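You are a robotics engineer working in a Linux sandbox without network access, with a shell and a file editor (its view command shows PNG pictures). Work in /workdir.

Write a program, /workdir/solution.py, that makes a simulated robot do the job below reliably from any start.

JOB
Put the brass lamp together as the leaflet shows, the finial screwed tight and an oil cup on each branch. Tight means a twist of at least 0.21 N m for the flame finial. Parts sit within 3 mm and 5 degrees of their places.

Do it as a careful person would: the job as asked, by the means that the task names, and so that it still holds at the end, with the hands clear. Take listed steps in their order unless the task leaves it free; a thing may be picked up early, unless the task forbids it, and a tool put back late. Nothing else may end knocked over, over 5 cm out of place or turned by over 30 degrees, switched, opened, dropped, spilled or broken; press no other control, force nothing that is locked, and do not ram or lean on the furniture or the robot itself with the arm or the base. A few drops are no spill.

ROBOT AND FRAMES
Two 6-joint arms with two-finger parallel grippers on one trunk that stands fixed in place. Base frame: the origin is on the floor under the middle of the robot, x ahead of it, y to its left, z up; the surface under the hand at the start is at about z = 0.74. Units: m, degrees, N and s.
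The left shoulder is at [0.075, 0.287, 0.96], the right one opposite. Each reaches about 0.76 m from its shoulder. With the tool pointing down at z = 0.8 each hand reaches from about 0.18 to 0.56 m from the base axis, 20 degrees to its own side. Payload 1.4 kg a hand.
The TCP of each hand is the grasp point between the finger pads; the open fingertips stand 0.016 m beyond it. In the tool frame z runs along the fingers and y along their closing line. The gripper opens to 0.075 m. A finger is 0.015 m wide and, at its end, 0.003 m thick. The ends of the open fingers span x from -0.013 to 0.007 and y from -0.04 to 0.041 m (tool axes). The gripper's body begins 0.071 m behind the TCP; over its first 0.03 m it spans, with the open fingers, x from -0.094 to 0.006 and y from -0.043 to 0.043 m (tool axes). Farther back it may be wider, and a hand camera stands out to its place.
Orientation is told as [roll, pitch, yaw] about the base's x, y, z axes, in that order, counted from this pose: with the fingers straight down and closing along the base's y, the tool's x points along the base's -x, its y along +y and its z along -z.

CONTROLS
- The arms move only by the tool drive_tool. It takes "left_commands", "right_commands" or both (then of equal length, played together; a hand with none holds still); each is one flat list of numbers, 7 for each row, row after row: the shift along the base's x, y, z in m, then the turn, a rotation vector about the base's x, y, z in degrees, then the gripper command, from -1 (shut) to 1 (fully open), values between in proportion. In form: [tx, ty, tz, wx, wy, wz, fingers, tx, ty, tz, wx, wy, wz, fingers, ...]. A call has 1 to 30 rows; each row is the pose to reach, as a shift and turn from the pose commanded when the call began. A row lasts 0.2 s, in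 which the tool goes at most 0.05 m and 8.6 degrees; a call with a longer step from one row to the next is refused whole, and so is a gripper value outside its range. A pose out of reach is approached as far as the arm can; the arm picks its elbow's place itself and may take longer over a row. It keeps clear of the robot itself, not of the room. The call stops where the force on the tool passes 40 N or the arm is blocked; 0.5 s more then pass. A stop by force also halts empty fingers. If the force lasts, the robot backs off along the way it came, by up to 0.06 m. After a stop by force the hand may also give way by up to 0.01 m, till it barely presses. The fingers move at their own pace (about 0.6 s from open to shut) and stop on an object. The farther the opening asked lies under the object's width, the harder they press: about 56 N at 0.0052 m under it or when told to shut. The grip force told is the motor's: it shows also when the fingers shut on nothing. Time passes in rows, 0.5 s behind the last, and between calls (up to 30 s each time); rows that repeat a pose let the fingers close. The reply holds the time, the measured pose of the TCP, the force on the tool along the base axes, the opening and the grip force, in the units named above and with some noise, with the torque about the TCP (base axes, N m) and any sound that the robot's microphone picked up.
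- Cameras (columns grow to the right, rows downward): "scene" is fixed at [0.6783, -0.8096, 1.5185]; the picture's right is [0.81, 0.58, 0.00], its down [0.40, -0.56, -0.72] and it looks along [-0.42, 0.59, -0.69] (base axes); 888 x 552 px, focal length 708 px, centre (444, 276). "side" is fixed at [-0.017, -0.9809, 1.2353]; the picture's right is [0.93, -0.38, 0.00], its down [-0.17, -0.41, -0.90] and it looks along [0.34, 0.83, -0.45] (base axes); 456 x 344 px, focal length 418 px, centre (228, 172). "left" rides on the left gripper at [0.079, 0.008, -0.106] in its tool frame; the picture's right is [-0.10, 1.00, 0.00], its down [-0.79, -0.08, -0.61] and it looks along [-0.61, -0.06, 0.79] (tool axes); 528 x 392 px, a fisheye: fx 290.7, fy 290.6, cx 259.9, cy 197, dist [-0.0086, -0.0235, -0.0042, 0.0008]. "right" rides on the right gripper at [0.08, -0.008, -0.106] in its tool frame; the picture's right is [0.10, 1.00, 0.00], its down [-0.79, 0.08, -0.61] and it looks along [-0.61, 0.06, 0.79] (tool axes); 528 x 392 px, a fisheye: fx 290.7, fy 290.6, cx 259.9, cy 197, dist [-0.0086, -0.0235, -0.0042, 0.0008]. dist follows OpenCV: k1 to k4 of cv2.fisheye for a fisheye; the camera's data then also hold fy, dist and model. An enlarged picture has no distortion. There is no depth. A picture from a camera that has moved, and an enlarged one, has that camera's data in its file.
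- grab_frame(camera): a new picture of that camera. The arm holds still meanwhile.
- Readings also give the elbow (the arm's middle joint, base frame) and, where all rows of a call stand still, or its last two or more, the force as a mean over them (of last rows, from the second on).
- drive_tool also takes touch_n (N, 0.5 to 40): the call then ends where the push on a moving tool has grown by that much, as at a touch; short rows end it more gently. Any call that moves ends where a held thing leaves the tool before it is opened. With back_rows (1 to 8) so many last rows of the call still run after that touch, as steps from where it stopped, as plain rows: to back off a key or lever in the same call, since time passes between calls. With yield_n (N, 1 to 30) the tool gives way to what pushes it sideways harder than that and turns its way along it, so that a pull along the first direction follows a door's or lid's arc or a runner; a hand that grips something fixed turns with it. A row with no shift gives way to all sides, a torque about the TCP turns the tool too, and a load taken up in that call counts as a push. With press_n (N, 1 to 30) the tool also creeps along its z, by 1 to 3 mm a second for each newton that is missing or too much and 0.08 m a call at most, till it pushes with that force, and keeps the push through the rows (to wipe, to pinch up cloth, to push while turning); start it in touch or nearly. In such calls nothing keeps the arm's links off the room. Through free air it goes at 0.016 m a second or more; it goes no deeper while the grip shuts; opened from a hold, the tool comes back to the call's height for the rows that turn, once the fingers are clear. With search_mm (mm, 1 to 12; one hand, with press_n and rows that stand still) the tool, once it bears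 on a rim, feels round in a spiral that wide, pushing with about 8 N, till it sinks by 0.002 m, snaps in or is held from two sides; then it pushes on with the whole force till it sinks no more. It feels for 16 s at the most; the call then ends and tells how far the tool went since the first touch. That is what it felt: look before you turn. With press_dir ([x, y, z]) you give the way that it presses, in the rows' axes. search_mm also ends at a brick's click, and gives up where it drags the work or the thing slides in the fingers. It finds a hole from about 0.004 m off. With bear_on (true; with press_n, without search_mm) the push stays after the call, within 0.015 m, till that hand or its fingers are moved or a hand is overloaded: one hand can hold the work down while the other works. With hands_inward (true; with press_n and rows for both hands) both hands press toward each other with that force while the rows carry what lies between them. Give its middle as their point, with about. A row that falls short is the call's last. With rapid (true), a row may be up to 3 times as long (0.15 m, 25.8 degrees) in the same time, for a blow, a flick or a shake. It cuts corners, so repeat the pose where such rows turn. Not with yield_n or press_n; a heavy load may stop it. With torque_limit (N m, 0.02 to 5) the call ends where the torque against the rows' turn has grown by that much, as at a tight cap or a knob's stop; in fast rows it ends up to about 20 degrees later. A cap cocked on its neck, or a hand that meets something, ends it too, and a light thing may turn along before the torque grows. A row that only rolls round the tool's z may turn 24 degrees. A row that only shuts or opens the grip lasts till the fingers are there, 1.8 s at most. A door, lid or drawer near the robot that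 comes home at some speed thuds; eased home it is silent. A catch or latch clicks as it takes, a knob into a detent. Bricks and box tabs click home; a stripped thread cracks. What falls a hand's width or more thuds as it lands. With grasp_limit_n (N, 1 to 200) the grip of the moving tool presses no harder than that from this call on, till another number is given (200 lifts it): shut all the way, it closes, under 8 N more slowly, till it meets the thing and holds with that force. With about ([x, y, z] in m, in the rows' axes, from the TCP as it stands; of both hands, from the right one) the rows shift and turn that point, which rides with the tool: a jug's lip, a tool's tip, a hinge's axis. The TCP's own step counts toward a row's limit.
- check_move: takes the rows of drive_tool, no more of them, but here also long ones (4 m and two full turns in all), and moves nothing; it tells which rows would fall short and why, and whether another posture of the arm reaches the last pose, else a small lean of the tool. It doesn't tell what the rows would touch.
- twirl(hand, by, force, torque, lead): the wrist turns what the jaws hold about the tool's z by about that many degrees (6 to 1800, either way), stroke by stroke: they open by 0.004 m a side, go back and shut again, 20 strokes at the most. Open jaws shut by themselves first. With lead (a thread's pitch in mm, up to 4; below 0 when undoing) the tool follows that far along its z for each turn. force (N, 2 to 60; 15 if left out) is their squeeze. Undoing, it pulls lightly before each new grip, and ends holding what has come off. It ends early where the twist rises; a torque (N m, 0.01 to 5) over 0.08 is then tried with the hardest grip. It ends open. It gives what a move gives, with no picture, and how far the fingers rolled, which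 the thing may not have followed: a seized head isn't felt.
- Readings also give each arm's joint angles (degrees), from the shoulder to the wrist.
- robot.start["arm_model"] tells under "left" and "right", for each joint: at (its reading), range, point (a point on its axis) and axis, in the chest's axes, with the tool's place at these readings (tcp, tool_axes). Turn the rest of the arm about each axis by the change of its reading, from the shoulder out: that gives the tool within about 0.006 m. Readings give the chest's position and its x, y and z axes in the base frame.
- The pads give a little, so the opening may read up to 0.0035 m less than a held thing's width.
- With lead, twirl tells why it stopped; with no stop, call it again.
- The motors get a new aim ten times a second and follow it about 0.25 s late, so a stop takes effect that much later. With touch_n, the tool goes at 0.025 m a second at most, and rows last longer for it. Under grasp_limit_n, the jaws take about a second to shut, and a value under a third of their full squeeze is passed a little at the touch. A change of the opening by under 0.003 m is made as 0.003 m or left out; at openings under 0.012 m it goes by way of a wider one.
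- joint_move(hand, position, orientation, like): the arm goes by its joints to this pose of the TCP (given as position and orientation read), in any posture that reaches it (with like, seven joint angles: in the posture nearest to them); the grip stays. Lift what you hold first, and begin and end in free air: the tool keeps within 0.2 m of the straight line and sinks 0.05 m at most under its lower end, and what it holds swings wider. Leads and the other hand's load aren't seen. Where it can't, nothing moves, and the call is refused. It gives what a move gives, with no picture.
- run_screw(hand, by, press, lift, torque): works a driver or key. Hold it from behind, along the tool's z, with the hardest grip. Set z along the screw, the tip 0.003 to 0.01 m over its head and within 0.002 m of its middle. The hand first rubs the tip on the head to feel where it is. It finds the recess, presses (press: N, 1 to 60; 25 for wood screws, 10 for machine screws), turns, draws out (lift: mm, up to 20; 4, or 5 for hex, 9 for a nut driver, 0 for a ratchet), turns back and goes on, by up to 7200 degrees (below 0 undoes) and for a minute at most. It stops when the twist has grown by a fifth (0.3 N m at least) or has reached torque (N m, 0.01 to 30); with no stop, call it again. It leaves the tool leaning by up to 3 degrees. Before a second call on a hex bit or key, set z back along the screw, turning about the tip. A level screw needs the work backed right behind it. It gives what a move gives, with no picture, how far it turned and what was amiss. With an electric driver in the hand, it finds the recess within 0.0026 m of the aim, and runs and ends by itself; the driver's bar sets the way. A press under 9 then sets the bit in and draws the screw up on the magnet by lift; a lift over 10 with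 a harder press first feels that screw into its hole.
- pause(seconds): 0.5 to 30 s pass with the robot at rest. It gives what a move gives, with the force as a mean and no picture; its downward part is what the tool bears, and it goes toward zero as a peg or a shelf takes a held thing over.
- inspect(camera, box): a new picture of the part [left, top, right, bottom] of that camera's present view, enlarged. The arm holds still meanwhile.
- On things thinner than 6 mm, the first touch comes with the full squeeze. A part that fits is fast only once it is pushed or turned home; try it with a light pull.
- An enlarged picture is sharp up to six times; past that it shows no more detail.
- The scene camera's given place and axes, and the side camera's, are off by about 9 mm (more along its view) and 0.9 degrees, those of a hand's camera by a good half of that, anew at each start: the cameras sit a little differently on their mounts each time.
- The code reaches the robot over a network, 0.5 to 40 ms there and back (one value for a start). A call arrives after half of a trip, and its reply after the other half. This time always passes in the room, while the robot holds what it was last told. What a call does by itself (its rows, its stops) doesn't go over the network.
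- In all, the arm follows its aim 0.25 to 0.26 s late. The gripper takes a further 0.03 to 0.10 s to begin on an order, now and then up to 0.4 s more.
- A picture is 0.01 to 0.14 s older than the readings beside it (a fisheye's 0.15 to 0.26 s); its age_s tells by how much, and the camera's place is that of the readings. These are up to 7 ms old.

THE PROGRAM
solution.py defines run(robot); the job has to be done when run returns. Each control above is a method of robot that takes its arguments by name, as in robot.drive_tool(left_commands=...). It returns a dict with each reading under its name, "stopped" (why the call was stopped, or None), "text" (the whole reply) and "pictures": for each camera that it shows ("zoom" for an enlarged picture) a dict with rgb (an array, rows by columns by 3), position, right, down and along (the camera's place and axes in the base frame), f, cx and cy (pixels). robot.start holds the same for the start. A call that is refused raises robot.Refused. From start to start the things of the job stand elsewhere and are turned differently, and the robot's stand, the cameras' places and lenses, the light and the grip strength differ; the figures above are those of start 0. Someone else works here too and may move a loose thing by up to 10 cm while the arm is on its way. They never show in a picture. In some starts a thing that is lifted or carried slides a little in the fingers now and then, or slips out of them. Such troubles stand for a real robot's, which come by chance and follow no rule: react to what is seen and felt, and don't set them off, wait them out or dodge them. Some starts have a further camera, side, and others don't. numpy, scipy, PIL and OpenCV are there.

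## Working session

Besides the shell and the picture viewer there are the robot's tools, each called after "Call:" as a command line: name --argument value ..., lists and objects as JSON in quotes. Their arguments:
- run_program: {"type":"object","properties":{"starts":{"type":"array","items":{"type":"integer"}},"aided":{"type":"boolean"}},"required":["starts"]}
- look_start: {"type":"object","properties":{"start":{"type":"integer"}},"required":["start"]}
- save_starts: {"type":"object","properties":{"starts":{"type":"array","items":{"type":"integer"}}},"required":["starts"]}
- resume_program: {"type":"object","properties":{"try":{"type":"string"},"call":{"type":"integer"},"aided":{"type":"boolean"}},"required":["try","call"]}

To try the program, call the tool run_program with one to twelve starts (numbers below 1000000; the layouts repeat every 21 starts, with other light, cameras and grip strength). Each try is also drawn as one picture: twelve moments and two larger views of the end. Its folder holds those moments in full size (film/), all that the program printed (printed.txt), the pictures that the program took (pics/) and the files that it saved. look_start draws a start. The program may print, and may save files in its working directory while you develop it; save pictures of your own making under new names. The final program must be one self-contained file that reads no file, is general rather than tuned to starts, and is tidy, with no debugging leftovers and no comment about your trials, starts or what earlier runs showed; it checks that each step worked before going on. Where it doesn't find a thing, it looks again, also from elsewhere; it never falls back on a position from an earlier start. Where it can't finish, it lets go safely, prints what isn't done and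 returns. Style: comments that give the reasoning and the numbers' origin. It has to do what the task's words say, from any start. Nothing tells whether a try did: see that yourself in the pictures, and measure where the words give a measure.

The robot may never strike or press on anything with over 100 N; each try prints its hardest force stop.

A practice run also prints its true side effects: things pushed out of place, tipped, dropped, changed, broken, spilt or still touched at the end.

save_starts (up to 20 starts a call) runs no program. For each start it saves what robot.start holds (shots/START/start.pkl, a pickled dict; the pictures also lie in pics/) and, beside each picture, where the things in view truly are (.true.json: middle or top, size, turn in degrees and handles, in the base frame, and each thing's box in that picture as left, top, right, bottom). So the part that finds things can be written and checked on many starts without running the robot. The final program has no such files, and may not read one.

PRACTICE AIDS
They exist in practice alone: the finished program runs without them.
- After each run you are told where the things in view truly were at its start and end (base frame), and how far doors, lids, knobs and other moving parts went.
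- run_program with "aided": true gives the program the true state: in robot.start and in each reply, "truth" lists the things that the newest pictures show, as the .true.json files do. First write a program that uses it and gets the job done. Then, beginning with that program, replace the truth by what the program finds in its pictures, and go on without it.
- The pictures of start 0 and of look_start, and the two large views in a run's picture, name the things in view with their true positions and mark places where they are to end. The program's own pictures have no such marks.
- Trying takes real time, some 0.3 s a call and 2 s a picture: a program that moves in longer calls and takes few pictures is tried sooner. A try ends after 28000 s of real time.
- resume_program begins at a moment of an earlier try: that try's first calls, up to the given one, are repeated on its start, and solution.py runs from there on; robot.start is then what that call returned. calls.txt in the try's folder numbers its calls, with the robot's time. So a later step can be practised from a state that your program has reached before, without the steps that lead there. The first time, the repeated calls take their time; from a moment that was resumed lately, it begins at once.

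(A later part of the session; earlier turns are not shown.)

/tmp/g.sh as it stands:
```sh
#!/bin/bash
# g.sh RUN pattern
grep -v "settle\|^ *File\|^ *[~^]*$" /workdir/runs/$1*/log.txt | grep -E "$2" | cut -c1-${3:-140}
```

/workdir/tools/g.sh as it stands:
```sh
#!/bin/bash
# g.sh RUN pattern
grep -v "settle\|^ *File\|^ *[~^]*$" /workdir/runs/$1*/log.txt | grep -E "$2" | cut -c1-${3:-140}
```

```bash
cd /workdir; for s in 4 7 12 13; do echo == $s; tools/g.sh 044_start$s "DROPPED|hunt|HUNTED|RESULT|TRUE|TIDIED|TROUBLE|GIVEN UP|CRASH|END|RELAY|passed over" 150; done
```

```text
== 4
  93 DROPPED bead on block [54.3 -9.1 77.9]
 107 RESULT bead [] [50.6 -9.7 74.7] [0. 0. 1.]
 111 TRUE [505. -98. 747.] [506.5 -96.8 747. ]
 111 TIDIED [50.6 -9.7 74.7] [0. 0. 1.]
 140 DROPPED bowl on block [54.1 -8.6 78.5]
 187    hunt bowl [52.5 -6.9 75.8] [ 0.8  0.2 -0.6] [98.1 82.  81.6 79.4 76.3 75.4]
 194 HUNTED bowl 1.82 2 [52.6 -8.9 77.2]
 194 RESULT bowl [('bowl', array([-0.3,  0.1,  0.9]))] [52.6 -8.9 77.2] [-0.3  0.1  0.9]
 198 TRUE [533. -90. 773.] [528.2 -91.  773.2]
 198 RELAY bowl inf 0.0 0.26 ('right', np.float64(0.0))
 234 TIDIED [ 38.  -49.5  75.3] [-0. -0.  1.]
 267 DROPPED cup on dish [59.9 24.5 78.7]
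 313    hunt cup [58.4 28.  75.8] [ 0.7  0.3 -0.6] [70.3 58.4 57.7 54.6]
 320    hunt cup [58.4 28.  75.8] [ 0.3 -0.8 -0.6] [83.1 69.1 67.4 66.5 65.3 63.9]
 329    hunt cup [58.4 28.  75.8] [ 0.3  0.9 -0.3] [92.9 77.  73.8 73.7 72.2 71.3]
 336    hunt cup [58.4 28.  75.8] [ 0.9 -0.4 -0.3] [86.1 85.7 70.7 70.6 64.9 63.5]
 343    hunt cup [62.9 24.4 75.8] [ 0.8 -0.2 -0.6] [79.6 75.8 74.9 73.5 70.3 69.4]
 349    hunt cup [62.9 24.4 75.8] [ 0.5  0.6 -0.6] [90.6 88.2 86.9 83.4 82.9 77.7]
 357    hunt cup [62.9 24.4 75.8] [ 0.3 -0.9 -0.3] [92.2 89.6 85.2 69.1 67.9 61.5]
 363 HUNTED cup 1.86 4 [59.6 23.8 76.3]
 363 RESULT cup [('cup', array([-0.2, -0.3,  0.9]))] [59.6 23.8 76.3] [-0.2 -0.3  0.9]
 367 RELAY cup inf 0.0 0.39 ('left', np.float64(0.0))
 399 TIDIED [36.5 -3.  75.4] [0. 0. 1.]
 399 END 53.71 379.99 280
== 7
  90 DROPPED dish on bowl [47.7 51.8 79.1]
 142    hunt dish [45.9 54.  75.8] [ 0.4  0.7 -0.6] [97.6 92.3 85.1 84.2 71.5 66.9]
 151 HUNTED dish 1.96 2 [46.5 52.9 75.5]
 151 RESULT dish [('dish', array([0.1, 0.2, 1. ]))] [46.5 52.9 75.5] [0.1 0.2 1. ]
 155 TRUE [466. 529. 756.] [465.2 529.5 754.3]
 155 RELAY dish inf 0.0 0.48 ('left', np.float64(0.0))
 184 TIDIED [53.3 24.1 75. ] [ 0. -0.  1.]
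 209 DROPPED bowl on dish [57.2 24.8 78.6]
 262    hunt bowl [60.3 25.5 75.8] [ 0.8  0.2 -0.6] [86.3 67.7 67.5 67.3 66.1 64.5]
 270 HUNTED bowl 1.7 2 [59.3 24.8 75.6]
 270 RESULT bowl [('bowl', array([ 0.2, -0.1,  1. ]))] [59.3 24.8 75.6] [ 0.2 -0.1  1. ]
 274 TRUE [593. 253. 757.] [596.8 255.  753.4]
 274 RELAY bowl inf 0.0 0.33 ('left', np.float64(0.0))
 306 TIDIED [38.3 -9.4 75.3] [0. 0. 1.]
 331 DROPPED bead on bowl [39.  -4.8 77.6]
 383    hunt bead [39.3 -3.5 75.8] [ 0.7 -0.3 -0.6] [99.8 99.4 98.8 97.2 92.8 91.8]
 391 HUNTED bead 2.0 2 [39.4 -4.1 75.3]
 391 RESULT bead [('bead', array([0.1, 0.8, 0.6]))] [39.4 -4.1 75.3] [0.1 0.8 0.6]
 395 TRUE [394. -42. 753.] [394.3 -40.8 753.3]
 395 RELAY bead inf 0.0 1.14 ('left', np.float64(0.0))
 431 TIDIED [42.6 49.5 74.7] [-0. -0.  1.]
 431 END 47.18 396.48 245
== 12
  88 DROPPED stout on dish [48.6 20.4 78.5]
 103 RESULT stout [] [44.8 22.9 75.8] [ 0.9 -0.1 -0.4]
 107 TRUE [449. 233. 757.] [448.1 229.3 757.9]
 107 TIDIED [44.8 22.9 75.8] [ 0.9 -0.1 -0.4]
 139 DROPPED cup on dish [48.1 16.6 78.1]
 154 RESULT cup [] [45.8 14.8 75.8] [0.4 0.8 0.4]
 158 TRUE [458. 150. 756.] [453.7 144.8 763.4]
 158 TIDIED [45.8 14.8 75.8] [0.4 0.8 0.4]
 189 DROPPED cup on foot [37.9 -0.9 78.8]
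 206 RESULT cup [] [33.3 -1.9 75.8] [0.8 0.5 0.4]
 210 TRUE [331. -14. 756.] [329.3 -19.3 760.5]
 210 TIDIED [33.3 -1.9 75.8] [0.8 0.5 0.4]
 210 END 26.52 187.59 261
== 13
  97 DROPPED bowl on block [ 51.9 -19.   78.6]
 156    hunt bowl [ 51.6 -17.3  75.8] [ 0.7 -0.3 -0.6] [68.9 67.6 66.8 66.  64.6 62. ]
 163 HUNTED bowl 1.5 2 [ 51.4 -19.5  77.6]
 163 RESULT bowl [('bowl', array([ 0., -0.,  1.]))] [ 51.4 -19.5  77.6] [ 0. -0.  1.]
 167 TRUE [ 517. -196.  775.] [ 515.6 -193.3  776.4]
 167 RELAY bowl inf 0.0 0.27 ('right', np.float64(0.0))
 201 TIDIED [ 41.2 -49.6  75.3] [ 0. -0.  1.]
 229 DROPPED bead on block [ 51.2 -18.6  77.9]
 243 RESULT bead [] [ 47.6 -16.5  74.7] [0. 0. 1.]
 247 TRUE [ 475. -167.  747.] [ 476.1 -164.7  746.9]
 247 TIDIED [ 47.6 -16.5  74.7] [0. 0. 1.]
 278 DROPPED branch on foot [47.   3.  78.8]
 314 RESULT branch [] [46.6  3.8 74.7] [ 0.1  1.  -0.3]
 318 TRUE [462.  34. 751.] [467.8  45.3 745.4]
 318 TIDIED [46.6  3.8 74.7] [ 0.1  1.  -0.3]
 318 END 38.25 283.47 222
```

```bash
cd /workdir; cat src/moves.py
```

```text
from plan import *


# --- Looking -------------------------------------------------------------------------------------------------

def park(bench, arm):
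    if norm(difference(arm.T, arm.home)[:3]) > 0.03:
        travel(bench, arm, arm.home)


def glance(bench, camera, thing, need=0.6):
    """Measure a thing in an enlarged picture: true if it is there, false if not, None if it is out of sight."""
    reach = 3 * np.sqrt(np.trace(bench.belief.spread(thing.frame, bench.cameras[camera], thing.centre)[:3, :3]))
    return bench.measure(bench.snap(camera, thing.centre, thing.shape.radius + 0.008 + reach), thing, need=need)


def face(bench, arm, at, subjects, worker=None, poses=(), unlike=()):
    """Put the hand where its camera sees the subjects (things, with the shapes to look for) round a point.

    Beside a working arm it looks across that arm's own view, as things will be at the first of the poses
    which that arm is to take, and keeps clear of all of them. unlike: lines of sight to keep away from."""
    azimuth, dip, distance = (a.ravel() for a in np.meshgrid(np.arange(-180, 180, 12), (5, 20, 35, 50, 65),
                                                             (0.22, 0.27, 0.33, 0.42)))
    # The point is put 14 degrees off the fingers' direction: well above the fingertips in the picture.
    R, sight = tilted(azimuth, 76 - dip), tilted(azimuth, 90 - dip)[..., 2]
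    T = pose(R, at - sight * distance[:, None] - R @ arm.camera.local[:3, 3])
    bound, space = strain(arm, T) + 5 * distance + np.abs(dip - 28) / 60, Space(bench, arm)
    bound += sum(6 * np.exp(-angle(sight, other) / 25) for other in unlike)
    if worker:
        centres, radii = worker.balls(worker.reach(np.array([worker.T, *poses]))[0])
        space.other = np.vstack(centres), np.tile(radii, len(centres))
        now, worker.T = worker.T, poses[0]
        bound += 2 * (unit(sight * [1, 1, 0]) @ unit((at - worker.camera.T[:3, 3]) * [1, 1, 0])) ** 2
    targets = [(shape, thing.T, None, bench.screen(arm.camera, thing, arms=[worker] * bool(worker))) for thing, shape in subjects]
    if worker:
        worker.T = now

    def surcharge(batch):
        cost = np.where(space.clearance(arm.reach(T[batch])[0], arm.width) > 0.022, 0, np.inf)
        for k in np.flatnonzero(cost == 0):
            for target in targets:
                trace = Trace(arm.lens, T[batch[k]] @ arm.camera.local, *target)
                cost[k] += 2.5 * (1 - trace.draw() * trace.share) ** 2
        return cost

    for _ in range(3):
        place = cheapest(bound, surcharge)[1]
        if place is None:
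            break
        log('face', arm.side, azimuth[place], dip[place], distance[place])  # DEV
        try:
            return travel(bench, arm, T[place])
        except Trouble:
            bound += 3 * (norm(T[:, :3, 3] - T[place][:3, 3]) < 0.08)


def whole(*things):
    return [(thing, thing.shape) for thing in things]


def compare(bench, subjects, cameras):
    """Measure things in the same pictures, where the errors of cameras and arms cancel.

    Gives, for each camera and thing, whether it was found (1), missed (-1) or out of sight (0)."""
    middles = np.array([apply(thing.T, shape.centre) for thing, shape in subjects])
    at = middles.mean(0)
    radius = max(norm(middle - at) + shape.radius for middle, (_, shape) in zip(middles, subjects))
    found = []
    for camera in cameras:
        view = bench.snap(camera, at, radius + 0.003)
        found.append([{True: 1, False: -1, None: 0}[bench.measure(view, *subject)] for subject in subjects])
    return np.array(found)


def sight_lamp(bench, camera):
    """Whether a camera finds the lamp: where it should be, or else up to 0.1 m off, since it stands loose."""
    foot, = bench.fitted('foot')
    marks = [foot, *bench.fitted('bowl'), *bench.fitted('dish')]
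    found = [glance(bench, camera, thing) for thing in marks]
    if False in found and True not in found:
        before = bench.belief.cov.copy()
        foot.frame.loosen(resting(0.035, 0))
        found = [glance(bench, camera, thing, 0.7) for thing in marks]
        log('LAMP MOVED', camera, found, foot.T[:3, 3] * 100)  # DEV
        if True not in found:
            bench.belief.cov = before
    return True in found


def watch_lamp(bench):
    """Make sure that nobody has moved the lamp: its thin rod alone could be mistaken for something behind it."""
    foot, = bench.fitted('foot')
    before = foot.T
    if glance(bench, 'scene', foot) is False:
        sight_lamp(bench, 'scene')
    if norm((foot.T - before)[:3, 3]) > 0.012:
        raise Trouble('the lamp has been moved')


# --- Taking a part and putting it down -----------------------------------------------------------------------

SLIDING = doubt(0.0005, 1)      # how far a part commonly creeps in the fingers on its way


def close_on(arm, thing, G, pad):
    """Shut the fingers on a thing, which they centre between them."""
    arm.grip(0.0, 200)
    off = apply(inv(arm.T), apply(thing.T @ G, pad))[1]
    thing.frame.put(shifted(thing.T, -off * arm.T[:3, 1]), doubt(0, 0), arm)
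    arm.held, arm.pad, arm.span = thing, pad, max(arm.width, 0.001)
    arm.slipped(doubt([0.0015, 0.0008, 0.0015], [2.5, 4, 2.5], arm.T[:3, :3]))


def lift_off(bench, arm):
    """Raise the held part straight up till it is clear of the rod or of any peg. False if it does not come.

    Each step aims 0.012 m over where the hand is, so it pulls with about 6 N: too little to lift the lamp."""
    thing, foot = arm.held, bench.fitted('foot')[0].T
    place = apply(inv(foot), thing.T[:3, 3])
    clear = arm.T[2, 3] + (ROD - place[2] if thing.kind in LEVELS and norm(place[:2]) < 0.015 else -1)
    goal, stalls = max(clear + 0.009, arm.T[2, 3] + (0.017 if thing.kind in PEGS else 0.007)), 0
    with suppress(Trouble):     # the arm may get no higher
        while stalls < 2 and arm.T[2, 3] < goal:
            before, up = arm.T[2, 3], shifted(arm.T, 0.012 * UP)
            arm.follow([*shifted(up, circle(0.002, 0, 8)[:8 * stalls]), up], 0.006, free=False)
            stalls = stalls + 1 if arm.T[2, 3] < before + 0.005 else 0
            log('   lift', (arm.T[2, 3] - before) * 1000, (goal - arm.T[2, 3]) * 1000, arm.force)  # DEV
    return stalls < 2 and arm.T[2, 3] > clear


def abandon(arm):
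    """Count the hand as empty. What it held has to be found anew."""
    arm.held.frame.put(arm.held.T, doubt(0.01, 10))
    arm.held.lost, arm.held = True, None


def take(bench, arm, thing, k):
    """Take the thing off the table with its grip number k, and measure how it sits in the fingers."""
    grips = Grips.of(thing.kind)
    G, width, pad = grips.T[k], grips.width[k], grips.pad[k]
    thing.failures.append((arm, G))
    on_lamp = thing.centre[2] > TABLE + 0.04
    thing.origin = thing.origin if on_lamp else thing.T
    park(bench, bench.other(arm))
    arm.grip(grips.opening[k])
    travel(bench, arm, standoff(thing.T @ G, 0.05))
    for by, within in ((0.012, 0.003), (0.0, 0.001)):
        thing.frame.loosen(resting(0.0005, 0 if thing.kind in ROUND else 0.5))
        if not glance(bench, arm.side, thing):
            thing.lost, thing.refuted = True, thing.T
            raise Trouble(f'the {thing.kind} is not where it was')
        arm.settle(standoff(thing.T @ G, by), within)
    log('before close', difference(arm.T, thing.T @ G) * 1000)  # DEV
    if norm(difference(arm.T, thing.T @ G)[:3]) > 0.005:
        raise Trouble(f'the fingers do not get round the {thing.kind}')
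    DEV.width = width  # DEV
    close_on(arm, thing, G, pad)
    log('closed', arm.width * 1000, width * 1000)  # DEV
    if not 0.45 * width - 0.002 < arm.width < width + 0.006:
        abandon(arm)
        let_go(bench, arm)
        raise Trouble(f'the fingers missed the {thing.kind}')
    if on_lamp and not lift_off(bench, arm):
        abandon(arm)
        let_go(bench, arm)
        raise Trouble(f'the {thing.kind} is stuck on the lamp')
    thing.fitting, raised = None, shifted(arm.T, 0.012 * UP)
    arm.follow([raised, standoff(raised, 0.04)], 0.01)
    if not glance(bench, arm.side, thing):
        raise Trouble(f'the {thing.kind} is not in the fingers as it should be')
    log('in hand', arm.width * 1000, difference(thing.frame.local, inv(G)) * [1e3, 1e3, 1e3, 57, 57, 57])  # DEV


def let_go(bench, arm, spare=SPARES[0]):
    """Open the fingers as far as there is room, and draw them away."""
    space = Space(bench, arm)
    widths = opened(arm.width, np.linspace(spare, 0.003, 4))
    gap = space.clearance(np.tile(arm.q, (4, 1)), widths, floor=0.005)
    arm.held = None
    arm.relax()
    arm.grip(widths[np.argmax(np.minimum(gap, 0.002))])
    withdraw(bench, arm)


def put_down(bench, arm, poses, extra=0.0):
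    """Set the held thing down in the best of the poses; if it is held too badly for those, where it came from."""
    thing, extra = arm.held, np.append(extra + np.zeros(len(poses)), np.max(extra) + 3)
    poses = np.vstack([poses, thing.origin[None]])
    try:
        spot = poses[best_seat(bench, arm, Spots(poses, extra, drop=0.007))]
    except Trouble:     # the hand would meet the table first, so the part has to fall a little way
        spot = poses[best_seat(bench, arm, Spots(poses, extra, drop=0.04))]
    centres, radii = hand_balls(spot @ inv(thing.frame.local), opened(arm.width))
    raised = shifted(spot, max(TABLE - 0.004 - (centres[:, 2] - radii).min(), 0) * UP)
    log('put down', thing.kind, spot[:3, 3] * 100, heading(spot[:3, 0]), spot[2, :3])  # DEV
    park(bench, bench.other(arm))
    travel(bench, arm, standoff(raised @ inv(thing.frame.local), 0.045))
    arm.slipped(SLIDING)
    glance(bench, arm.side, thing)
    arm.follow([shifted(raised, 0.012 * UP) @ inv(thing.frame.local)])
    # The table is felt: the arm's height is known to a millimetre or two only.
    with suppress(Trouble):
        for height in (0.004, -0.001, -0.006, -0.01):
            arm.follow([shifted(raised, height * UP) @ inv(thing.frame.local)], 0.003, free=False)
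            log('   down', height * 1000, difference(thing.T, raised) * 1000, arm.force)  # DEV
            if thing.T[2, 3] - raised[2, 3] > height + 0.0045:
                break
    cov = resting(0.003, 0 if thing.kind in ROUND else 4) + TEETER * (thing.kind in LYING)
    thing.frame.put(shifted(spot, (thing.T - spot)[:3, 3] * [1, 1, 0]), cov)
    thing.fitting = None
    let_go(bench, arm)
    thing.lost = not glance(bench, arm.side, thing)


def relief(thing, spread):
    """A function that gives the height of a part's top at places, or the most within so many cells of them."""
    skin, cell = thing.skin(), 0.0025
    corner = skin[:, :2].min(0) - 5 * cell
    i, j = np.rint((skin[:, :2] - corner) / cell).astype(int).T
    heights = np.zeros((j.max() + 6, i.max() + 6))
    np.maximum.at(heights, (j, i), skin[:, 2])
    heights = cv2.dilate(heights, np.ones((2 * spread + 1,) * 2))
    return lambda places: sample(heights, (places[..., :2] - corner) / cell)


def rake_strokes(bench, thing, out, length):
    """The cost, the arm and the first pose of each arm's best stroke that draws a part against a direction."""
    grid = np.arange(-0.06, 0.06, 0.004)
    tips = np.array([(x, y, 0) for x in grid for y in grid]) + [*thing.centre[:2], TABLE + 0.004]
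    tips = tips[cKDTree(thing.skin()[:, :2]).query(tips[:, :2])[0] < 0.035]
    wide, narrow, finger = relief(thing, 1), relief(thing, 0), FINGER_BALLS[FINGER_BALLS[:, 2] > -0.02]

    def rise(top, T):
        """How far the finger has to rise to lie on the part."""
        centres = apply(T, finger[:, :3] * [1, 0, 1])
        return np.maximum(top(centres) - centres[..., 2] + 2 * finger[:, 3], 0).max(-1)

    for arm in bench.arms:
        azimuth = heading(thing.centre - SHOULDER[arm.side])
        if angle(out, turn(UP, azimuth)[:, 0]) > 80:        # a finger that is pushed tip first digs into the table
            continue
        R = np.array([tilted(azimuth + aside, tilt) @ turn(UP, roll)
                      for aside in (-15, 0, 15) for tilt in (35, 42, 48, 53, 57) for roll in (-90, -70, 70, 90)])
        T, space = pose(R, tips[:, None] - R @ [0, 0, 0.016]).reshape(-1, 4, 4), Space(bench, arm, [thing], other=False)
        T = T[np.isfinite(strain(arm, T))]
        # Best is a finger that comes down beside the part, has much of it to climb, and draws through its middle.
        start = rise(wide, T)
        hook = np.min([np.max([rise(narrow, shifted(T, side * np.cross(UP, out) - s * out)) for s in (0.008, 0.015, 0.022)], 0)
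                       for side in (-0.003, 0.003)], 0) - start
        askew = np.abs((apply(T, [0, 0, 0.016]) - thing.centre) @ np.cross(UP, out))
        bound = (start / 0.005 + 4 * np.exp(-hook / 0.004) + askew / 0.025 + thing.failed(arm, inv(thing.T) @ T)
                 + sum(strain(arm, shifted(T, by)) for by in (0, 0.035 * UP, -length * out)) / 3)

        def surcharge(batch):
            way = 0.04 * UP, 0 * UP, -length / 2 * out, -length * out, 0.04 * UP - length * out
            q = arm.reach(np.array([shifted(T[batch], by) for by in way]))[0]
            return crowding(space.clearance(q, 0.0, floor=0.008).min(0), 0.003)

        cost, place = cheapest(bound, surcharge, 5, 400)
        if place:
            log('      stroke', arm.side, cost, start[place] * 1000, hook[place] * 1000, out)  # DEV
            yield cost, arm, T[place]


def best_rake(bench, thing):
    """A stroke down a free lane, toward a place at which the part would be better to take; or None."""
    skin, others = thing.skin()[::10, :2], np.vstack([other.skin() for other in bench.things if other is not thing])
    others = cKDTree(others[others[:, 2] < TABLE + 0.03, :2])
    lengths, lanes, best = np.arange(0, 0.165, 0.01), [], (np.inf,)
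    for out in circle(1, 0, 24):
        shifts = -np.outer(lengths, out)
        room = others.query(skin + shifts[:, None, :2])[0].min(1)
        far = np.min([norm((thing.centre + shifts - shoulder)[:, :2]) for shoulder in SHOULDER.values()], 0)
        free = np.flatnonzero((np.minimum.accumulate(room) > min(0.012, room[0] - 0.002)) & (far < far[0] - 0.015))
        toll = 8 * lengths + 10 * np.maximum(far - 0.6, 0)
        ends = [(Way(bench, thing, Spots(there[None]), there, 6, 200).cost / 3 + toll[k], lengths[k])
                for k in free[::-5] for there in [shifted(thing.T, shifts[k])]]
        lanes += [(*min(ends), out)] if ends else []
    for worth, length, out in sorted(lanes, key=lambda lane: lane[0]):
        if worth + 0.8 < best[0]:
            for cost, arm, T in rake_strokes(bench, thing, out, min(length, 0.06) + 0.02):
                best = min(best, (worth + cost, arm, T, out, min(length, 0.06) + 0.02), key=lambda stroke: stroke[0])
    return best[1:]


def rake(bench, thing, arm, T, out, length):
    """Draw a part nearer that no grip can reach. With the camera turned to the side the hand can lie lower,
    and the tip of the shut fingers then gets 0.06 m farther than a pinch does."""
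    log('RAKE', thing.kind, arm.side, T[:3, 3] * 100, T[2, :3], out, length * 1000)  # DEV
    hold = inv(thing.T) @ T
    thing.failures.append((arm, hold))
    park(bench, bench.other(arm))
    arm.grip(0.0)
    travel(bench, arm, shifted(T, 0.05 * UP - 0.02 * unit((T[:3, 3] - SHOULDER[arm.side]) * [1, 1, 0])))
    thing.lost = True
    if glance(bench, arm.side, thing):
        T = shifted(T, (thing.T @ hold - T)[:3, 3] * [1, 1, 0])
        arm.follow([shifted(T, 0.035 * UP)])
        arm.follow([shifted(T, -0.003 * UP)], 0.005, free=False)
        log('   raking', difference(arm.T, T) * 1000, arm.force)  # DEV
        arm.follow([shifted(T, -0.003 * UP - length * out)], 0.005, free=False)
        log('   raked', difference(arm.T, T) * 1000, arm.force)  # DEV
        arm.follow([shifted(arm.T, 0.04 * UP)], 0.008, free=False)
        thing.frame.put(shifted(thing.T, (0.02 - length) * out), resting(0.015, 30))


# --- Fitting a part ------------------------------------------------------------------------------------------

class Fitting:
    """A held part on its way down to its seat."""

    def __init__(self, bench, arm, seats):
        j = best_seat(bench, arm, seats)
        self.bench, self.arm, self.thing, self.seats = bench, arm, arm.held, seats
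        self.holder, self.place, self.depth = seats.holders[j], seats.places[j], seats.depth
        self.kind, self.aside = self.thing.kind, np.zeros(3)
        self.threads = self.kind in STACK[:-1]      # whether it goes down the rod
        self.below = self.holder if self.kind in PEGS else bench.fitted(STACK[STACK.index(self.kind) - 1])[0]
        self.subjects = [*whole(self.thing), (self.holder, self.holder.shape if self.kind in PEGS else SHAPE['tip'])]
        if self.kind == 'finial':   # little of the rod shows over the bead
            self.subjects.insert(0, *whole(self.below))
        self.cameras = [arm.side, bench.other(arm).side]
        self.thing.fitting = self

    def hand(self, height):
        """The tool's pose with the part so high above its seat."""
        return shifted(self.holder.T @ shifted(self.place, height * UP) @ inv(self.thing.frame.local), self.aside)

    def off(self):
        return difference(self.thing.T, self.holder.T @ self.place)

    def look(self):
        """Measure the part against its seat. If no camera finds both, the hands may not be where they seem."""
        bench, mine = self.bench, np.array([thing is self.thing for thing, _ in self.subjects])
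        for again in (False, True):
            found = compare(bench, self.subjects, self.cameras)
            if min(found[:, mine].min(), found[:, ~mine].max(1).min()) < 1:
                found = np.vstack([found, compare(bench, self.subjects, ['scene'])])
            part, seat = found[:, mine].max(1), found[:, ~mine].max(1)
            if np.minimum(part, seat).max() == 1 or again and found.min() == 0 and part.any() and seat.any():
                break
            if again:
                raise Trouble(f'the {self.kind} and its seat are not both to be seen')
            log('NO PAIR', found.ravel())  # DEV
            for arm in bench.arms:
                arm.mistrust(0.03)
                arm.loosen(9 * PLAY)
        log('off', self.off() * [1e3, 1e3, 1e3, 57, 57, 57], 'sd', np.sqrt(np.diag(self.bench.belief.spread(self.thing.frame, self.holder.frame, self.thing.T[:3, 3]))) * [1e4, 1e4, 1e4, 570, 570, 570])  # DEV

    def approach(self):
        bench, arm, low = self.bench, self.arm, self.hand(self.depth * (self.kind == 'finial'))
        travel(bench, arm, self.hand(self.depth + 0.02))
        mouth = apply(self.holder.T @ self.place, [0, 0, self.depth * (self.kind != 'branch')])
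        face(bench, bench.other(arm), mouth, self.subjects + whole(self.below) * self.threads, arm,
             [self.hand(self.depth + 0.003), swung(low, arm.pad, self.seats.swing(low, arm.pad))])
        watch_lamp(bench)
        self.take_bearings(SLIDING)

    def take_bearings(self, sliding):
        """The rod looks much the same at any height, so the cameras first find the part that is on it."""
        self.arm.slipped(sliding)
        if self.threads:
            compare(self.bench, whole(self.below), self.cameras)
        self.look()

    def line_up(self):
        """Hold the part 3 mm over the mouth, till fresh pictures show it there; false if it stays well off.

        Each move of the arm scatters by about 0.6 mm, so it is no use asking for much less."""
        arm, self.aside = self.arm, np.zeros(3)
        for _ in range(4):
            above = self.off()[2] - self.depth
            if norm(self.off()[:2]) > max(above, 0.003):    # on the straight way it might catch on its seat's side
                log('   over the top', self.off() * 1000)  # DEV
                arm.follow([shifted(arm.T, max(0.014 - above, 0) * UP), self.hand(self.depth + 0.014)], free=False)
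            arm.settle(self.hand(self.depth + 0.003), 0.001)
            arm.slipped(SLIDING / 9)
            self.look()
            if norm(self.off()[:2]) < 0.0012 and self.off()[2] < self.depth + 0.005:
                break
        return norm(self.off()[:2]) < 0.003

    def sink(self, height, stir=0.0):
        """Aim the part at a height above its seat, rubbing it round a circle of radius stir on the way."""
        round_trip = shifted(self.hand(height), circle(stir, 0, 10)[[*range(10), 0]]) if stir else []
        self.arm.follow([*round_trip, self.hand(height)], 0.01 if stir else 0.002, free=False)
        log('   sink', height * 1000, stir * 1000, self.off() * [1e3, 1e3, 1e3, 57, 57, 57], self.arm.force)  # DEV

    def work_down(self, height, stirs=(0.002, 0.0035, 0.0035)):
        """Take the part down to that height, feeling for the way where it catches; false if it stays caught.

        It is never aimed more than 7 mm under where it is, so the soft arm presses with 3 or 4 N at most."""
        left = list(stirs)
        while self.off()[2] > height + 0.0015:
            before = self.off()[2]
            aim = max(before - 0.007, height - 0.003)
            self.sink(aim)
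            while self.off()[2] > max(before - 0.003, height + 0.0015):
                if not left:
                    return False
                self.sink(aim, left.pop(0))
        return True

    def enter(self):
        """Get the part well on its way: on the rod, past the step where the thread ends, 14 mm down. The
        finial drops 3.5 mm before it meets the thread, and there it stands by itself."""
        way_in = {'branch': 0.008, 'cup': 0.006, 'finial': 0.003}.get(self.kind, 0.02)
        for _ in range(4):
            if self.line_up() and self.work_down(max(self.depth - way_in, 0.001)):
                if self.threads:
                    return
                self.arm.slipped(SLIDING)       # on so short a way, the part may only have given in the fingers
                self.look()
                if self.off()[2] < self.depth - way_in / 2 and norm(self.off()[:2]) < 0.002 + 0.001 * (self.kind in PEGS):
                    return
                log('NOT IN', self.kind, self.off() * 1000)  # DEV
            if not lift_off(self.bench, self.arm):      # what is held fast has found its way in after all
                return
            for arm in self.bench.arms:
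                arm.loosen(4 * PLAY)
            self.take_bearings(9 * SLIDING)
        raise Trouble(f'the {self.kind} does not go on')

    def lower(self):
        """Let a part down the rod as far as the hand can go. Before the rod's tip meets the palm, the hand
        swings down round its pinch, in a grip so light that the part stays upright."""
        arm, space = self.arm, Space(self.bench, self.arm)
        swing, done = self.seats.swing(self.hand(0), arm.pad), 0.0

        def go(height, degrees):
            T = swung(self.hand(height), arm.pad, degrees)
            q, room = arm.reach(T)
            if room < 1 or space.clearance(q, arm.width) < 0.001:
                return False
            arm.follow([T], 0.008, free=False)
            error = difference(arm.T, T)
            log('   lowered', height * 1000, degrees, error * 1000, arm.force)  # DEV
            self.aside += 0.6 * error[:3] * [1, 1, 0]   # where the rod pushes the hand, it gives way
            return error[2] < 0.007 and norm(error[3:]) < 0.05

        for height in np.linspace(self.off()[2], -0.001, int(self.off()[2] / 0.018) + 2)[1:]:
            if swing > 3 and not done and self.seats.swing(self.hand(height - 0.005), arm.pad) > 0 and self.kind != 'ring':
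                arm.grip(0.0, 14)
                done = swing
            if not go(height, done):
                break

    def press(self):
        """Push a branch or a cup home."""
        self.work_down(0.001)
        for beyond in (0.006, 0.014):
            self.sink(-beyond, 0.0015)
            if self.off()[2] < 0.0005:
                break

    def suppose(self, height=0.0, yaw=0.0, more=0.0):
        """Take the part to be at rest so high over its seat. The finial stands on top of its thread."""
        height += (self.depth - 0.0035) * (self.kind == 'finial')
        rest, cov = self.seats.rest(self.holder, shifted(self.place, height * UP) @ pose(turn(UP, yaw)))
        self.thing.frame.put(rest, cov + more, self.holder.frame)

    def confirm(self, thorough=False):
        """Look for the part on its seat, then hanging over it. It ends up fitted, to be taken anew, or lost.

        Brass before brass is full of edges, so among many guesses one may fit by chance in a single picture."""
        thing, wide = self.thing, doubt([0.002, 0.002, 0.005], 8)
        guesses = [(0, 0, 0), (0, 0, wide)]
        if thorough:
            period = SYMMETRY.get(self.kind, 180 * (self.kind == 'finial'))
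            guesses += [(0, yaw, wide) for yaw in np.arange(24, period - 10, 24)]
            guesses += [(-0.005 if self.kind == 'finial' else self.depth - 0.014 * self.threads, 0, wide)]
        for guess in guesses:
            self.suppose(*guess)
            thing.lost = False      # so that it hides what is behind it
            thing.lost = not witnessed(self.bench, thing, self.below, 1 + thorough)
            if not thing.lost:
                thing.fitted = self.seated()
                break
        if not thing.fitted:
            thing.frame.put(thing.T, doubt(0.002, 2))
        elif self.threads:      # it rests on the part below, which tells its place better than pictures do
            T = self.holder.T @ pose(turn(UP, heading(thing.frame.local[:3, 0])), self.place[:3, 3])
            self.bench.belief.learn(thing.frame, self.holder.frame, T, np.linalg.inv(doubt(0.0003, [0.3, 0.3, 99])), np.zeros(6))

    def seated(self):
        """Whether the part is within the 3 mm and 5 degrees of the task. The finial has its thread still to go.

        Some error of sight is allowed for: sideways a part that is down has no play to speak of, and on the
        rod it either slides home or hangs at the end of the thread, 10 mm or more too high."""
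        local = self.thing.frame.local
        room = [0.0045, 0.0045, 0.011 if self.kind == 'finial' else 0.0055 if self.threads else 0.0027]
        log('seated', self.kind, (local[:3, 3] - self.place[:3, 3]) * 1000, angle(local[:3, 2], UP))  # DEV
        return norm((local[:3, 3] - self.place[:3, 3]) / room) < 1 and angle(local[:3, 2], UP) < 5.5

    def release(self):
        """Let go, and see whether the part sits on its seat."""
        self.suppose()
        self.thing.lost = True
        let_go(self.bench, self.arm)
        self.confirm()
        if not self.thing.fitted:
            raise Trouble(f'the {self.kind} is not on its seat')

    def run(self):
        try:
            self.approach()
            self.enter()
        except Trouble:
            log('ENTERING FAILED', self.arm.holds(), self.off() * 1000)  # DEV
            astray = norm(self.off()[:2]) > 0.015 or self.off()[2] > self.depth + 0.01
            if astray or self.arm.holds() and lift_off(self.bench, self.arm):
                raise
        # From here on, a part that leaves the fingers is guided to its seat.
        with suppress(Trouble):
            if self.arm.holds() and self.kind != 'finial':
                self.press() if self.kind in PEGS else self.lower()
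        self.release()


def witnessed(bench, thing, below, votes=1):
    """Whether so many more pictures show a part on the lamp than miss it there. In doubt, the hands look closely."""
    found, near = compare(bench, whole(below, thing), bench.cameras)[:, 1], bench.nearest(thing)
    for arm, doubtful in ((near, range(-3, 2)), (bench.other(near), range(votes))):
        if found.sum() in doubtful:
            face(bench, arm, thing.centre, whole(thing))
            found = np.r_[found, compare(bench, whole(below, thing), [arm.side])[:, 1]]
    log('witnessed', thing.kind, found)  # DEV
    return found.sum() >= votes
```

```bash
cd /workdir; cat src/bench.py src/plan.py
```

```text
from space import *


# --- The parts, the cameras, and looking at the one with the other -------------------------------------------

ORDER = ['dish', 'stout', 'ring', 'slim', *['branch'] * 4, 'bowl', 'bead', 'finial', *['cup'] * 4]     # the leaflet's
ROD = 0.219         # height of the rod's tip
# Height at which each part sits on the rod: the foot's neck, then the parts' own heights added up.
LEVELS = {'dish': 0.0405, 'stout': 0.0605, 'ring': 0.1005, 'slim': 0.1185, 'bowl': 0.1685, 'bead': 0.1945,
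          'finial': 0.2085}
STACK = ['foot', *LEVELS]
PEGS = {'branch': 0.016, 'cup': 0.009}      # length of a branch's tenon, and of its pin
# How each kind can rest on the table: the upward direction in its own axes and the height of its origin (mm).
UPRIGHT = ((0, 0, 1), 0)
RESTS = {kind: [UPRIGHT] for kind in ('foot', 'dish', 'stout', 'ring', 'slim', 'bowl', 'bead', 'cup')}
RESTS['branch'] = [((0.06, 1, 0), 6.6), ((0.06, -1, 0), 6.6), ((-0.36, 0, 0.93), 17), ((0.06, 0, 1), 17)]
RESTS['finial'] = [((0.22, 0.954, -0.2), 14.8), ((-0.22, 0.954, -0.2), 14.8)]
PUT_WAYS = {'branch': 3, 'finial': 1}    # how many of these are steady enough to put a part down in
LYING, TEETER = ('branch', 'finial'), doubt(0.0007, 2)      # these rest less surely than on a flat foot
ROUND = ('foot', 'dish', 'stout', 'slim', 'bead')     # these look alike however they are turned
SYMMETRY = {'ring': 90, 'bowl': 72, 'cup': 72}        # and these after so many degrees
# How a part may come to lie after a fall, worked out from its shape.
FALLEN = {'dish': [((0, 0, -1), 20)], 'bowl': [((0, 0, -1), 26)], 'ring': [((0, 0, -1), 18), ((1, 0, 0), 29)],
          'stout': [((1, 0, 0), 19.4), ((0.9, 0, 0.45), 9.5), ((0.9, 0, -0.45), 27.4)], 'slim': [((1, 0, 0), 13.2)],
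          'bead': [((1, 0, 0), 14.9)], 'finial': [UPRIGHT, ((0, 0.98, -0.2), 13)],
          'cup': [((0, 0, -1), 28)] + [((x, y, 0.41), 11) for x, y, _ in circle(1, 0, 20)[:4]]}
TWO_ENDED = ('stout', 'slim', 'bead')       # these are alike either way up
ON_EDGE = {'cup': 25, 'ring': 29}       # radius of the parts that can be righted in two quarter turns
FIXTURES = ('leaflet', 'block')


def laid(kind, rest, R, place):
    """Poses of a part at rest in one of its ways, turned by R, with its middle over a place on the table."""
    R, height = R @ toward(unit(rest[0]), UP), rest[1] / 1000
    return pose(R, (place - R @ SHAPE[kind].centre) * [1, 1, 0] + [0, 0, TABLE + height])


def resting(shift, degrees):
    """Doubt of a thing that lies on a level face: free to slide and to turn, but not to rise or lean."""
    return doubt([shift, shift, 0.0002], [0.15, 0.15, degrees])


class Thing:
    """A part of the lamp: loose on the table, held by an arm, or fitted to another part."""

    def __init__(self, bench, kind, T, cov):
        self.kind, self.shape = kind, SHAPE[kind]
        self.fitted, self.seen, self.lost, self.propped = False, False, True, False
        self.failures, self.fitting, self.refuted, self.origin = [], None, None, T
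        self.frame = Frame(bench.belief, T, cov)
        self.shapes = [self.shape, SHAPE['rod']] if kind == 'foot' else [self.shape]

    @property
    def T(self):
        return self.frame.T

    @property
    def centre(self):
        return apply(self.T, self.shape.centre)

    @property
    def upset(self):
        return self.kind in ON_EDGE and self.T[2, 2] < -0.5

    def skin(self):
        return apply(self.T, np.vstack([shape.skin() for shape in self.shapes]))

    def failed(self, arm, grips):
        """A cost for the grips that are like one that has failed with this arm."""
        cost = np.zeros(len(grips))
        for who, G in self.failures:
            apart = norm(grips[:, :3, :3].reshape(-1, 9) - G[:3, :3].ravel()) + norm(grips[:, :3, 3] - G[:3, 3]) / 0.03
            cost += (who is arm) * 1.2 * np.exp(-apart / 0.6)
        return cost

    def load(self):
        """A thinned-out skin, in the axes of the hand that holds the thing."""
        points = self.shape.skin()
        return apply(self.frame.local, points[::len(points) // 80 + 1])


class Bench:
    """The robot, and all that it knows of the table."""

    def __init__(self, robot):
        self.robot, self.belief = robot, Belief()
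        self.things, self.clutter, self.glints = [], np.zeros((0, 3)), []     # glints: places of unexplained brass
        self.arms = [Arm(self, side) for side in SIDES]
        # The side camera is left out: it is not always there, and too far off to tell small parts apart.
        self.lenses = {name: View(robot.start['pictures'][name]) for name in ('scene', *SIDES)}
        T = self.lenses['scene'].read       # the task: off by about 9 mm, more along the view, and 0.9 degrees
        self.cameras = {'scene': Frame(self.belief, T, doubt([0.008, 0.008, 0.016], 0.8, T[:3, :3]))}
        self.cameras.update({arm.side: arm.camera for arm in self.arms})
        self.aimed = self.tight = self.checked = False      # the steps of the job that add no part
        self.twist = 0.0        # N m: the most that the finial has taken

    def other(self, arm):
        return self.arms[arm is self.arms[0]]

    def nearest(self, thing):
        return min(self.arms, key=lambda arm: norm(SHOULDER[arm.side] - thing.centre))

    def fitted(self, kind):
        return [thing for thing in self.things if thing.kind == kind and thing.fitted]

    def loose(self, kind):
        return [thing for thing in self.things if thing.kind == kind and not thing.fitted]

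    def lost(self):
        return [thing for thing in self.things if thing.lost and thing.kind not in FIXTURES]

    def call(self, control, **arguments):
        try:
            return getattr(self.robot, control)(**arguments)
        except self.robot.Refused as refusal:
            raise Trouble(f'{control} was refused: {refusal}') from refusal

    def snap(self, name, at=None, radius=0.0):
        """A camera's whole picture, or an enlarged one of a ball round a point; None if that is out of sight."""
        view = None
        if at is None:
            view = View(self.call('grab_frame', camera=name)['pictures'][name])
        else:
            lens, P = self.lenses[name], apply(inv(self.cameras[name].T), at)
            middle, half = lens.project(P), max(radius / norm(P) * lens.f, lens.h / 12)
            if angle(P, UP) < 56 and (middle > 8).all() and (middle < [lens.w - 8, lens.h - 8]).all():
                low, high = np.maximum(middle - half, 0), np.minimum(middle + half, [lens.w, lens.h])
                box = [int(v) for v in (*low, *high)]
                view = View(self.call('inspect', camera=name, box=box)['pictures']['zoom'])
        if view:
            view.camera, view.name = self.cameras[name], name
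        return view

    def screen(self, camera, but=None, fingers=True, arms=None, margin=0.0005):
        """A test of which points the arms, and the parts but one, hide from a camera."""
        solids = [(shape, inv(t.T), margin) for t in self.things if t is not but and not t.lost for shape in t.shapes]
        balls = [np.zeros((0, 4))]
        for arm in self.arms if arms is None else arms:
            centres, radii = arm.balls()
            own = camera is arm.camera
            if fingers:
                solids += [(SHAPE[name], inv(arm.T @ pose(p=[0, sign * arm.width / 2, 0])), margin + 0.001 * (not own))
                           for name, sign in (('finger', 1), ('thumb', -1))]
            solids.append((SHAPE['palm'], inv(arm.T), 0.0))
            if not own:
                balls.append(np.column_stack([centres, radii])[len(TIPS) + 16:])
        balls = np.vstack(balls)

        def hidden(eye, X):
            out = shaded(eye, X, balls[:, :3], balls[:, 3])
            for shape, back, grown in solids:
                if not out.all():
                    out[~out] = shape.hides(apply(back, eye), apply(back, X[~out]), grown)
            return out
        hidden.solids = [([k for k in SHAPE if SHAPE[k] is s][0], b, m) for s, b, m in solids]  # DEV
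        return hidden

    def trace(self, view, thing, shape=None):
        """The thing's edges in a picture, as believed now."""
        cov = self.belief.spread(thing.frame, view.camera, thing.T[:3, 3])
        return Trace(view, view.camera.T, shape or thing.shape, thing.T, cov, self.screen(view.camera, thing))

    def accept(self, trace, frame):
        self.belief.learn(frame, trace.view.camera, trace.T, trace.A, trace.b)

    def waver(self, thing, shift, degrees):
        """Add doubt to the hands and to a thing: it may move in the fingers, or turn and shift with what carries it."""
        for arm in self.arms:
            arm.loosen(doubt(shift / 2, shift * 110))
        if thing.frame.parent in self.arms:
            return thing.frame.parent.slipped(doubt(shift * 0.7, degrees))
        for part in self.things:
            if part is thing or part.kind == 'ring' and thing.kind in PEGS and thing.frame.parent:
                part.frame.loosen(resting(0, degrees * (part.kind not in ROUND)))
        root = thing.frame
        while root.parent:
            root = root.parent
        root.loosen(resting(shift / 2, 0))

    def measure(self, view, thing, shape=None, need=0.6):
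        """Fit the thing in a picture and learn from it. True if it is there, False if not, None if hidden."""
        trace = self.trace(view, thing, shape) if view else None
        if not trace or not trace.draw() or trace.share < 0.2:
            return None
        holder = thing.frame.parent if thing.frame.parent in self.arms else None
        before, best, nearest, draw = self.belief.cov, None, trace, np.random.default_rng(0)
        # The filter may be too sure: the lamp can shift, and a part can slide or swing in the fingers. The
        # wider the doubt that a match needs, the better it has to be.
        levels = [(0, 0, 0), (0.002, 2, 0.08), (0.006, 8, 0.16)] + [(0.006, 20, 0.17)] * 2 * bool(holder)
        for level, (shift, degrees, toll) in enumerate(levels):
            self.belief.cov, starts = before.copy(), []
            self.waver(thing, shift, degrees)
            if holder and shift:
                swings = draw.normal(0, np.radians(degrees) * np.array([0.6, 1.2, 0.6]), (level + 1, 3)) @ holder.T[:3, :3].T
                starts = [about(apply(holder.T, holder.pad), R) @ nearest.T for R in rot(np.vstack([swings, -swings]))]
            trace = self.trace(view, thing, shape).search(starts)
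            nearest = max(nearest, trace, key=lambda fit: fit.quality)
            show(trace, (thing.kind if shape is not SHAPE['tip'] else 'tip') + '+' * bool(shift), need + toll)  # DEV
            if trace.worth - toll > (best[0] if best else need):
                best = trace.worth - toll, trace, self.belief.cov
            if best and best[0] > 0.74:
                break
        self.belief.cov = best[2] if best else before
        if best:
            self.accept(best[1], thing.frame)
        return bool(best)

    def calibrate(self, arm):
        """Find the camera's true seat on the hand from the outlines of the fingers, at two openings.

        Dark fingers show badly against a dark table, so the hand is rolled to other backgrounds if need be."""
        shots = []
        for roll in (0, 70, -70):
            with suppress(Trouble):
                if roll:
                    travel(self, arm, arm.home @ pose(turn(UP, roll)))
                for opening in (0.03, 0.06):
                    arm.grip(opening)
                    views = self.snap(arm.side), self.snap(arm.side, apply(arm.T, [0, 0, -0.005]), 0.055)
                    shots = [(view, jaws(arm.width)) for view in views] + shots
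            # The camera is off most along its view, by up to 0.02 m, which the outlines' size has to tell.
            starts = shifted(arm.T, np.outer(np.linspace(-0.024, 0.024, 11), unit((arm.T - arm.camera.T)[:3, 3])))
            quality, T, cov = max((self.fit_jaws(arm, shots, start) for start in starts), key=lambda fit: fit[0])
            for _ in range(4):
                quality, T, cov = self.fit_jaws(arm, shots, T)
            log('CALIBRATED', arm.side, roll, quality, difference(T, arm.T) * 1000)  # DEV
            if quality > 0.85:
                break
        J = lever(arm.camera.T[:3, 3] - T[:3, 3])
        arm.camera.put(arm.T @ inv(T) @ arm.camera.T, J @ cov @ J.T * (1 if quality > 0.8 else 25), arm)

    def fit_jaws(self, arm, shots, T):
        """Fit the fingers in one picture after another, from a guess of the tool's pose.

        Gives the mean quality of the four best fits, and the tool's pose and doubt if the camera is as stated."""
        cov, qualities = self.belief.spread(arm, arm.camera, arm.T[:3, 3]), [0.0] * 4
        for view, shape in shots:
            trace = Trace(view, arm.camera.T, shape, T, cov, self.screen(arm.camera, fingers=False)).search()
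            qualities.append(trace.worth)
            if trace.worth > 0.7:
                T, cov = trace.T, np.linalg.inv(np.linalg.inv(cov) + trace.A)
        return np.sort(qualities)[-4:].mean(), T, cov
from grips import *


# --- Choosing arm, grip and seat -----------------------------------------------------------------------------

FAIR = 2.6      # a way that costs more is so tight or so stretched that a detour is worth looking for


def cheapest(bound, surcharge, limit=np.inf, most=2400):
    """The least bound + surcharge and its place, the slow surcharge being worked out only where it may matter."""
    best, order = (limit, None), np.argsort(bound, axis=None)
    for start in range(0, min(order.size, most), 40):
        batch = order[start:start + 40]
        batch = batch[bound.flat[batch] < best[0] - 0.05]
        if not len(batch):
            break
        total = bound.flat[batch] + surcharge(*np.unravel_index(batch, bound.shape))
        if total.min() < best[0]:
            best = total.min(), np.unravel_index(batch[total.argmin()], bound.shape)
    return best


class Spots:
    """Poses on the table, to take a thing from or to put it down at.

    drop: how far the fingers may reach under the thing, which then falls that little way."""

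    def __init__(self, poses, extra=0.0, ignore=(), drop=0.0):
        self.poses, self.extra, self.ignore, self.drop = poses, extra, ignore, drop

    def bound(self, arm, T, pad):
        cost = strain(arm, T)
        near = np.isfinite(cost)
        centres, radii = hand_balls(T[near], 0.04)
        low = (centres[..., 2] - radii - 0.004 * (SHUT_BALLS[:, 2] < -0.03)).min(-1) - TABLE
        grazing = np.where(low > 0.0008 - self.drop, np.maximum(-500 * low, 0), np.inf)
        cost[near] += strain(arm, standoff(T[near], 0.04)) / 2 + grazing
        return cost + self.extra

    def surcharge(self, space, T, pad, width):
        q = space.arm.reach(np.array([T, standoff(T, 0.025), standoff(T, 0.05)]))[0]
        return crowding(space.clearance(q, opened(width), floor=0.005 + self.drop).min(0), 0.003)


class Seats:
    """Poses on the lamp that a part may go to, straight down from depth above; each on its holder."""

    def __init__(self, kind, holders, places, ignore=()):
        self.kind, self.holders, self.places, self.ignore = kind, holders, np.array(places), ignore
        self.depth = PEGS[kind] if kind in PEGS else ROD - LEVELS[kind]

    @property
    def poses(self):
        return np.array([holder.T for holder in self.holders]) @ self.places

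    def rest(self, holder, place):
        """How a part comes to rest at a place, and the doubt of that. A branch droops by its tenon's play."""
        droop = turn([0, 1, 0], 3.0 * (self.kind == 'branch'))
        yaw = 0 if self.kind in ROUND else 1.5 if self.kind == 'branch' else 4
        return holder.T @ place @ pose(droop), doubt([0.0005, 0.0005, 0.0015], [1, 1, yaw])

    def swing(self, T, pad):
        """Degrees by which the hand has to swing down round its pinch, lest the rod's tip meet the palm.

        The palm begins 0.056 m behind the pinch; from 66 degrees on, the rod passes in front of it."""
        over = TABLE + ROD + 0.006 - (T[..., 2, 3] + (T[..., 2, :3] * pad).sum(-1))
        need = np.minimum(np.degrees(np.arccos(0.056 / np.maximum(over, 0.056))), 66)
        return np.maximum(need - np.degrees(np.arctan2(-T[..., 2, 0], -T[..., 2, 2])), 0) * (need > 0) * (self.kind in LEVELS)

    def bound(self, arm, T, pad):
        swing = self.swing(T, pad)
        top, low = shifted(T, (self.depth + 0.02) * UP), strain(arm, swung(T, pad, swing))
        # A part that is let go on the rod before it is down slides the rest of the way: possible, but rough.
        low = np.where(swing > 0, np.minimum(low, 3) + np.maximum(swing - 16, 0) / 20, low)
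        return (strain(arm, top) + low) * 0.7

    def surcharge(self, space, T, pad, width):
        top, low = shifted(T, self.depth * UP), swung(T, pad, self.swing(T, pad))
        gap = space.clearance(space.arm.reach(np.array([shifted(top, 0.02 * UP), top, low]))[0], opened(width, 0.003))
        slides = self.swing(T, pad) > 0
        return crowding(gap[:2].min(0), 0.001) + np.minimum(crowding(gap[2], 0.001), np.where(slides, 2, np.inf))


def swung(T, pad, degrees):
    """The tool swung round the pinch, its camera's side going down."""
    R = turn([0, -1, 0], degrees)
    return T @ pose(R, pad - (R @ pad[..., None])[..., 0])


class Way:
    """The cheapest way to bring a thing from a pose on the table to one of the goal's poses."""

    def __init__(self, bench, thing, goal, start=None, limit=np.inf, most=1200):
        self.cost, self.arm = limit, None
        grips, table = Grips.of(thing.kind), Spots(thing.T if start is None else start)
        for arm in bench.arms:
            picks = table.poses @ grips.T
            first = grips.cost + table.bound(arm, picks, None) + thing.failed(arm, grips.T)
            usable = np.flatnonzero(np.isfinite(first))
            T, pads, widths = goal.poses @ grips.T[usable, None], grips.pad[usable], grips.width[usable]
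            bound = first[usable, None] + goal.bound(arm, T, pads[:, None])
            space = Space(bench, arm, [thing, *goal.ignore], other=False)
            order = np.argsort(bound.min(1, initial=np.inf))[:most]
            for batch in np.split(order, range(40, len(order), 40)):
                batch = batch[bound[batch].min(1, initial=np.inf) < self.cost - 0.05]
                if not len(batch):
                    break
                crowd = table.surcharge(space, picks[usable[batch]], None, widths[batch])
                cost, place = cheapest(bound[batch] + crowd[:, None], lambda i, j: goal.surcharge(
                    space, T[batch[i], j], pads[batch[i]], widths[batch[i]]), self.cost, 240)
                if place:
                    self.cost, self.arm, self.grip, self.seat = cost, arm, usable[batch[place[0]]], place[1]


def best_seat(bench, arm, goal):
    """The goal's cheapest pose for what the arm holds, as it truly sits in the fingers."""
    T, space = goal.poses @ inv(arm.held.frame.local), Space(bench, arm, other=False)
    place = cheapest(goal.bound(arm, T, arm.pad), lambda j: goal.surcharge(space, T[j], arm.pad, arm.width))[1]
    if not place:
        raise Trouble(f'the {arm.held.kind} cannot be placed as it is held')
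    return place[0]
```

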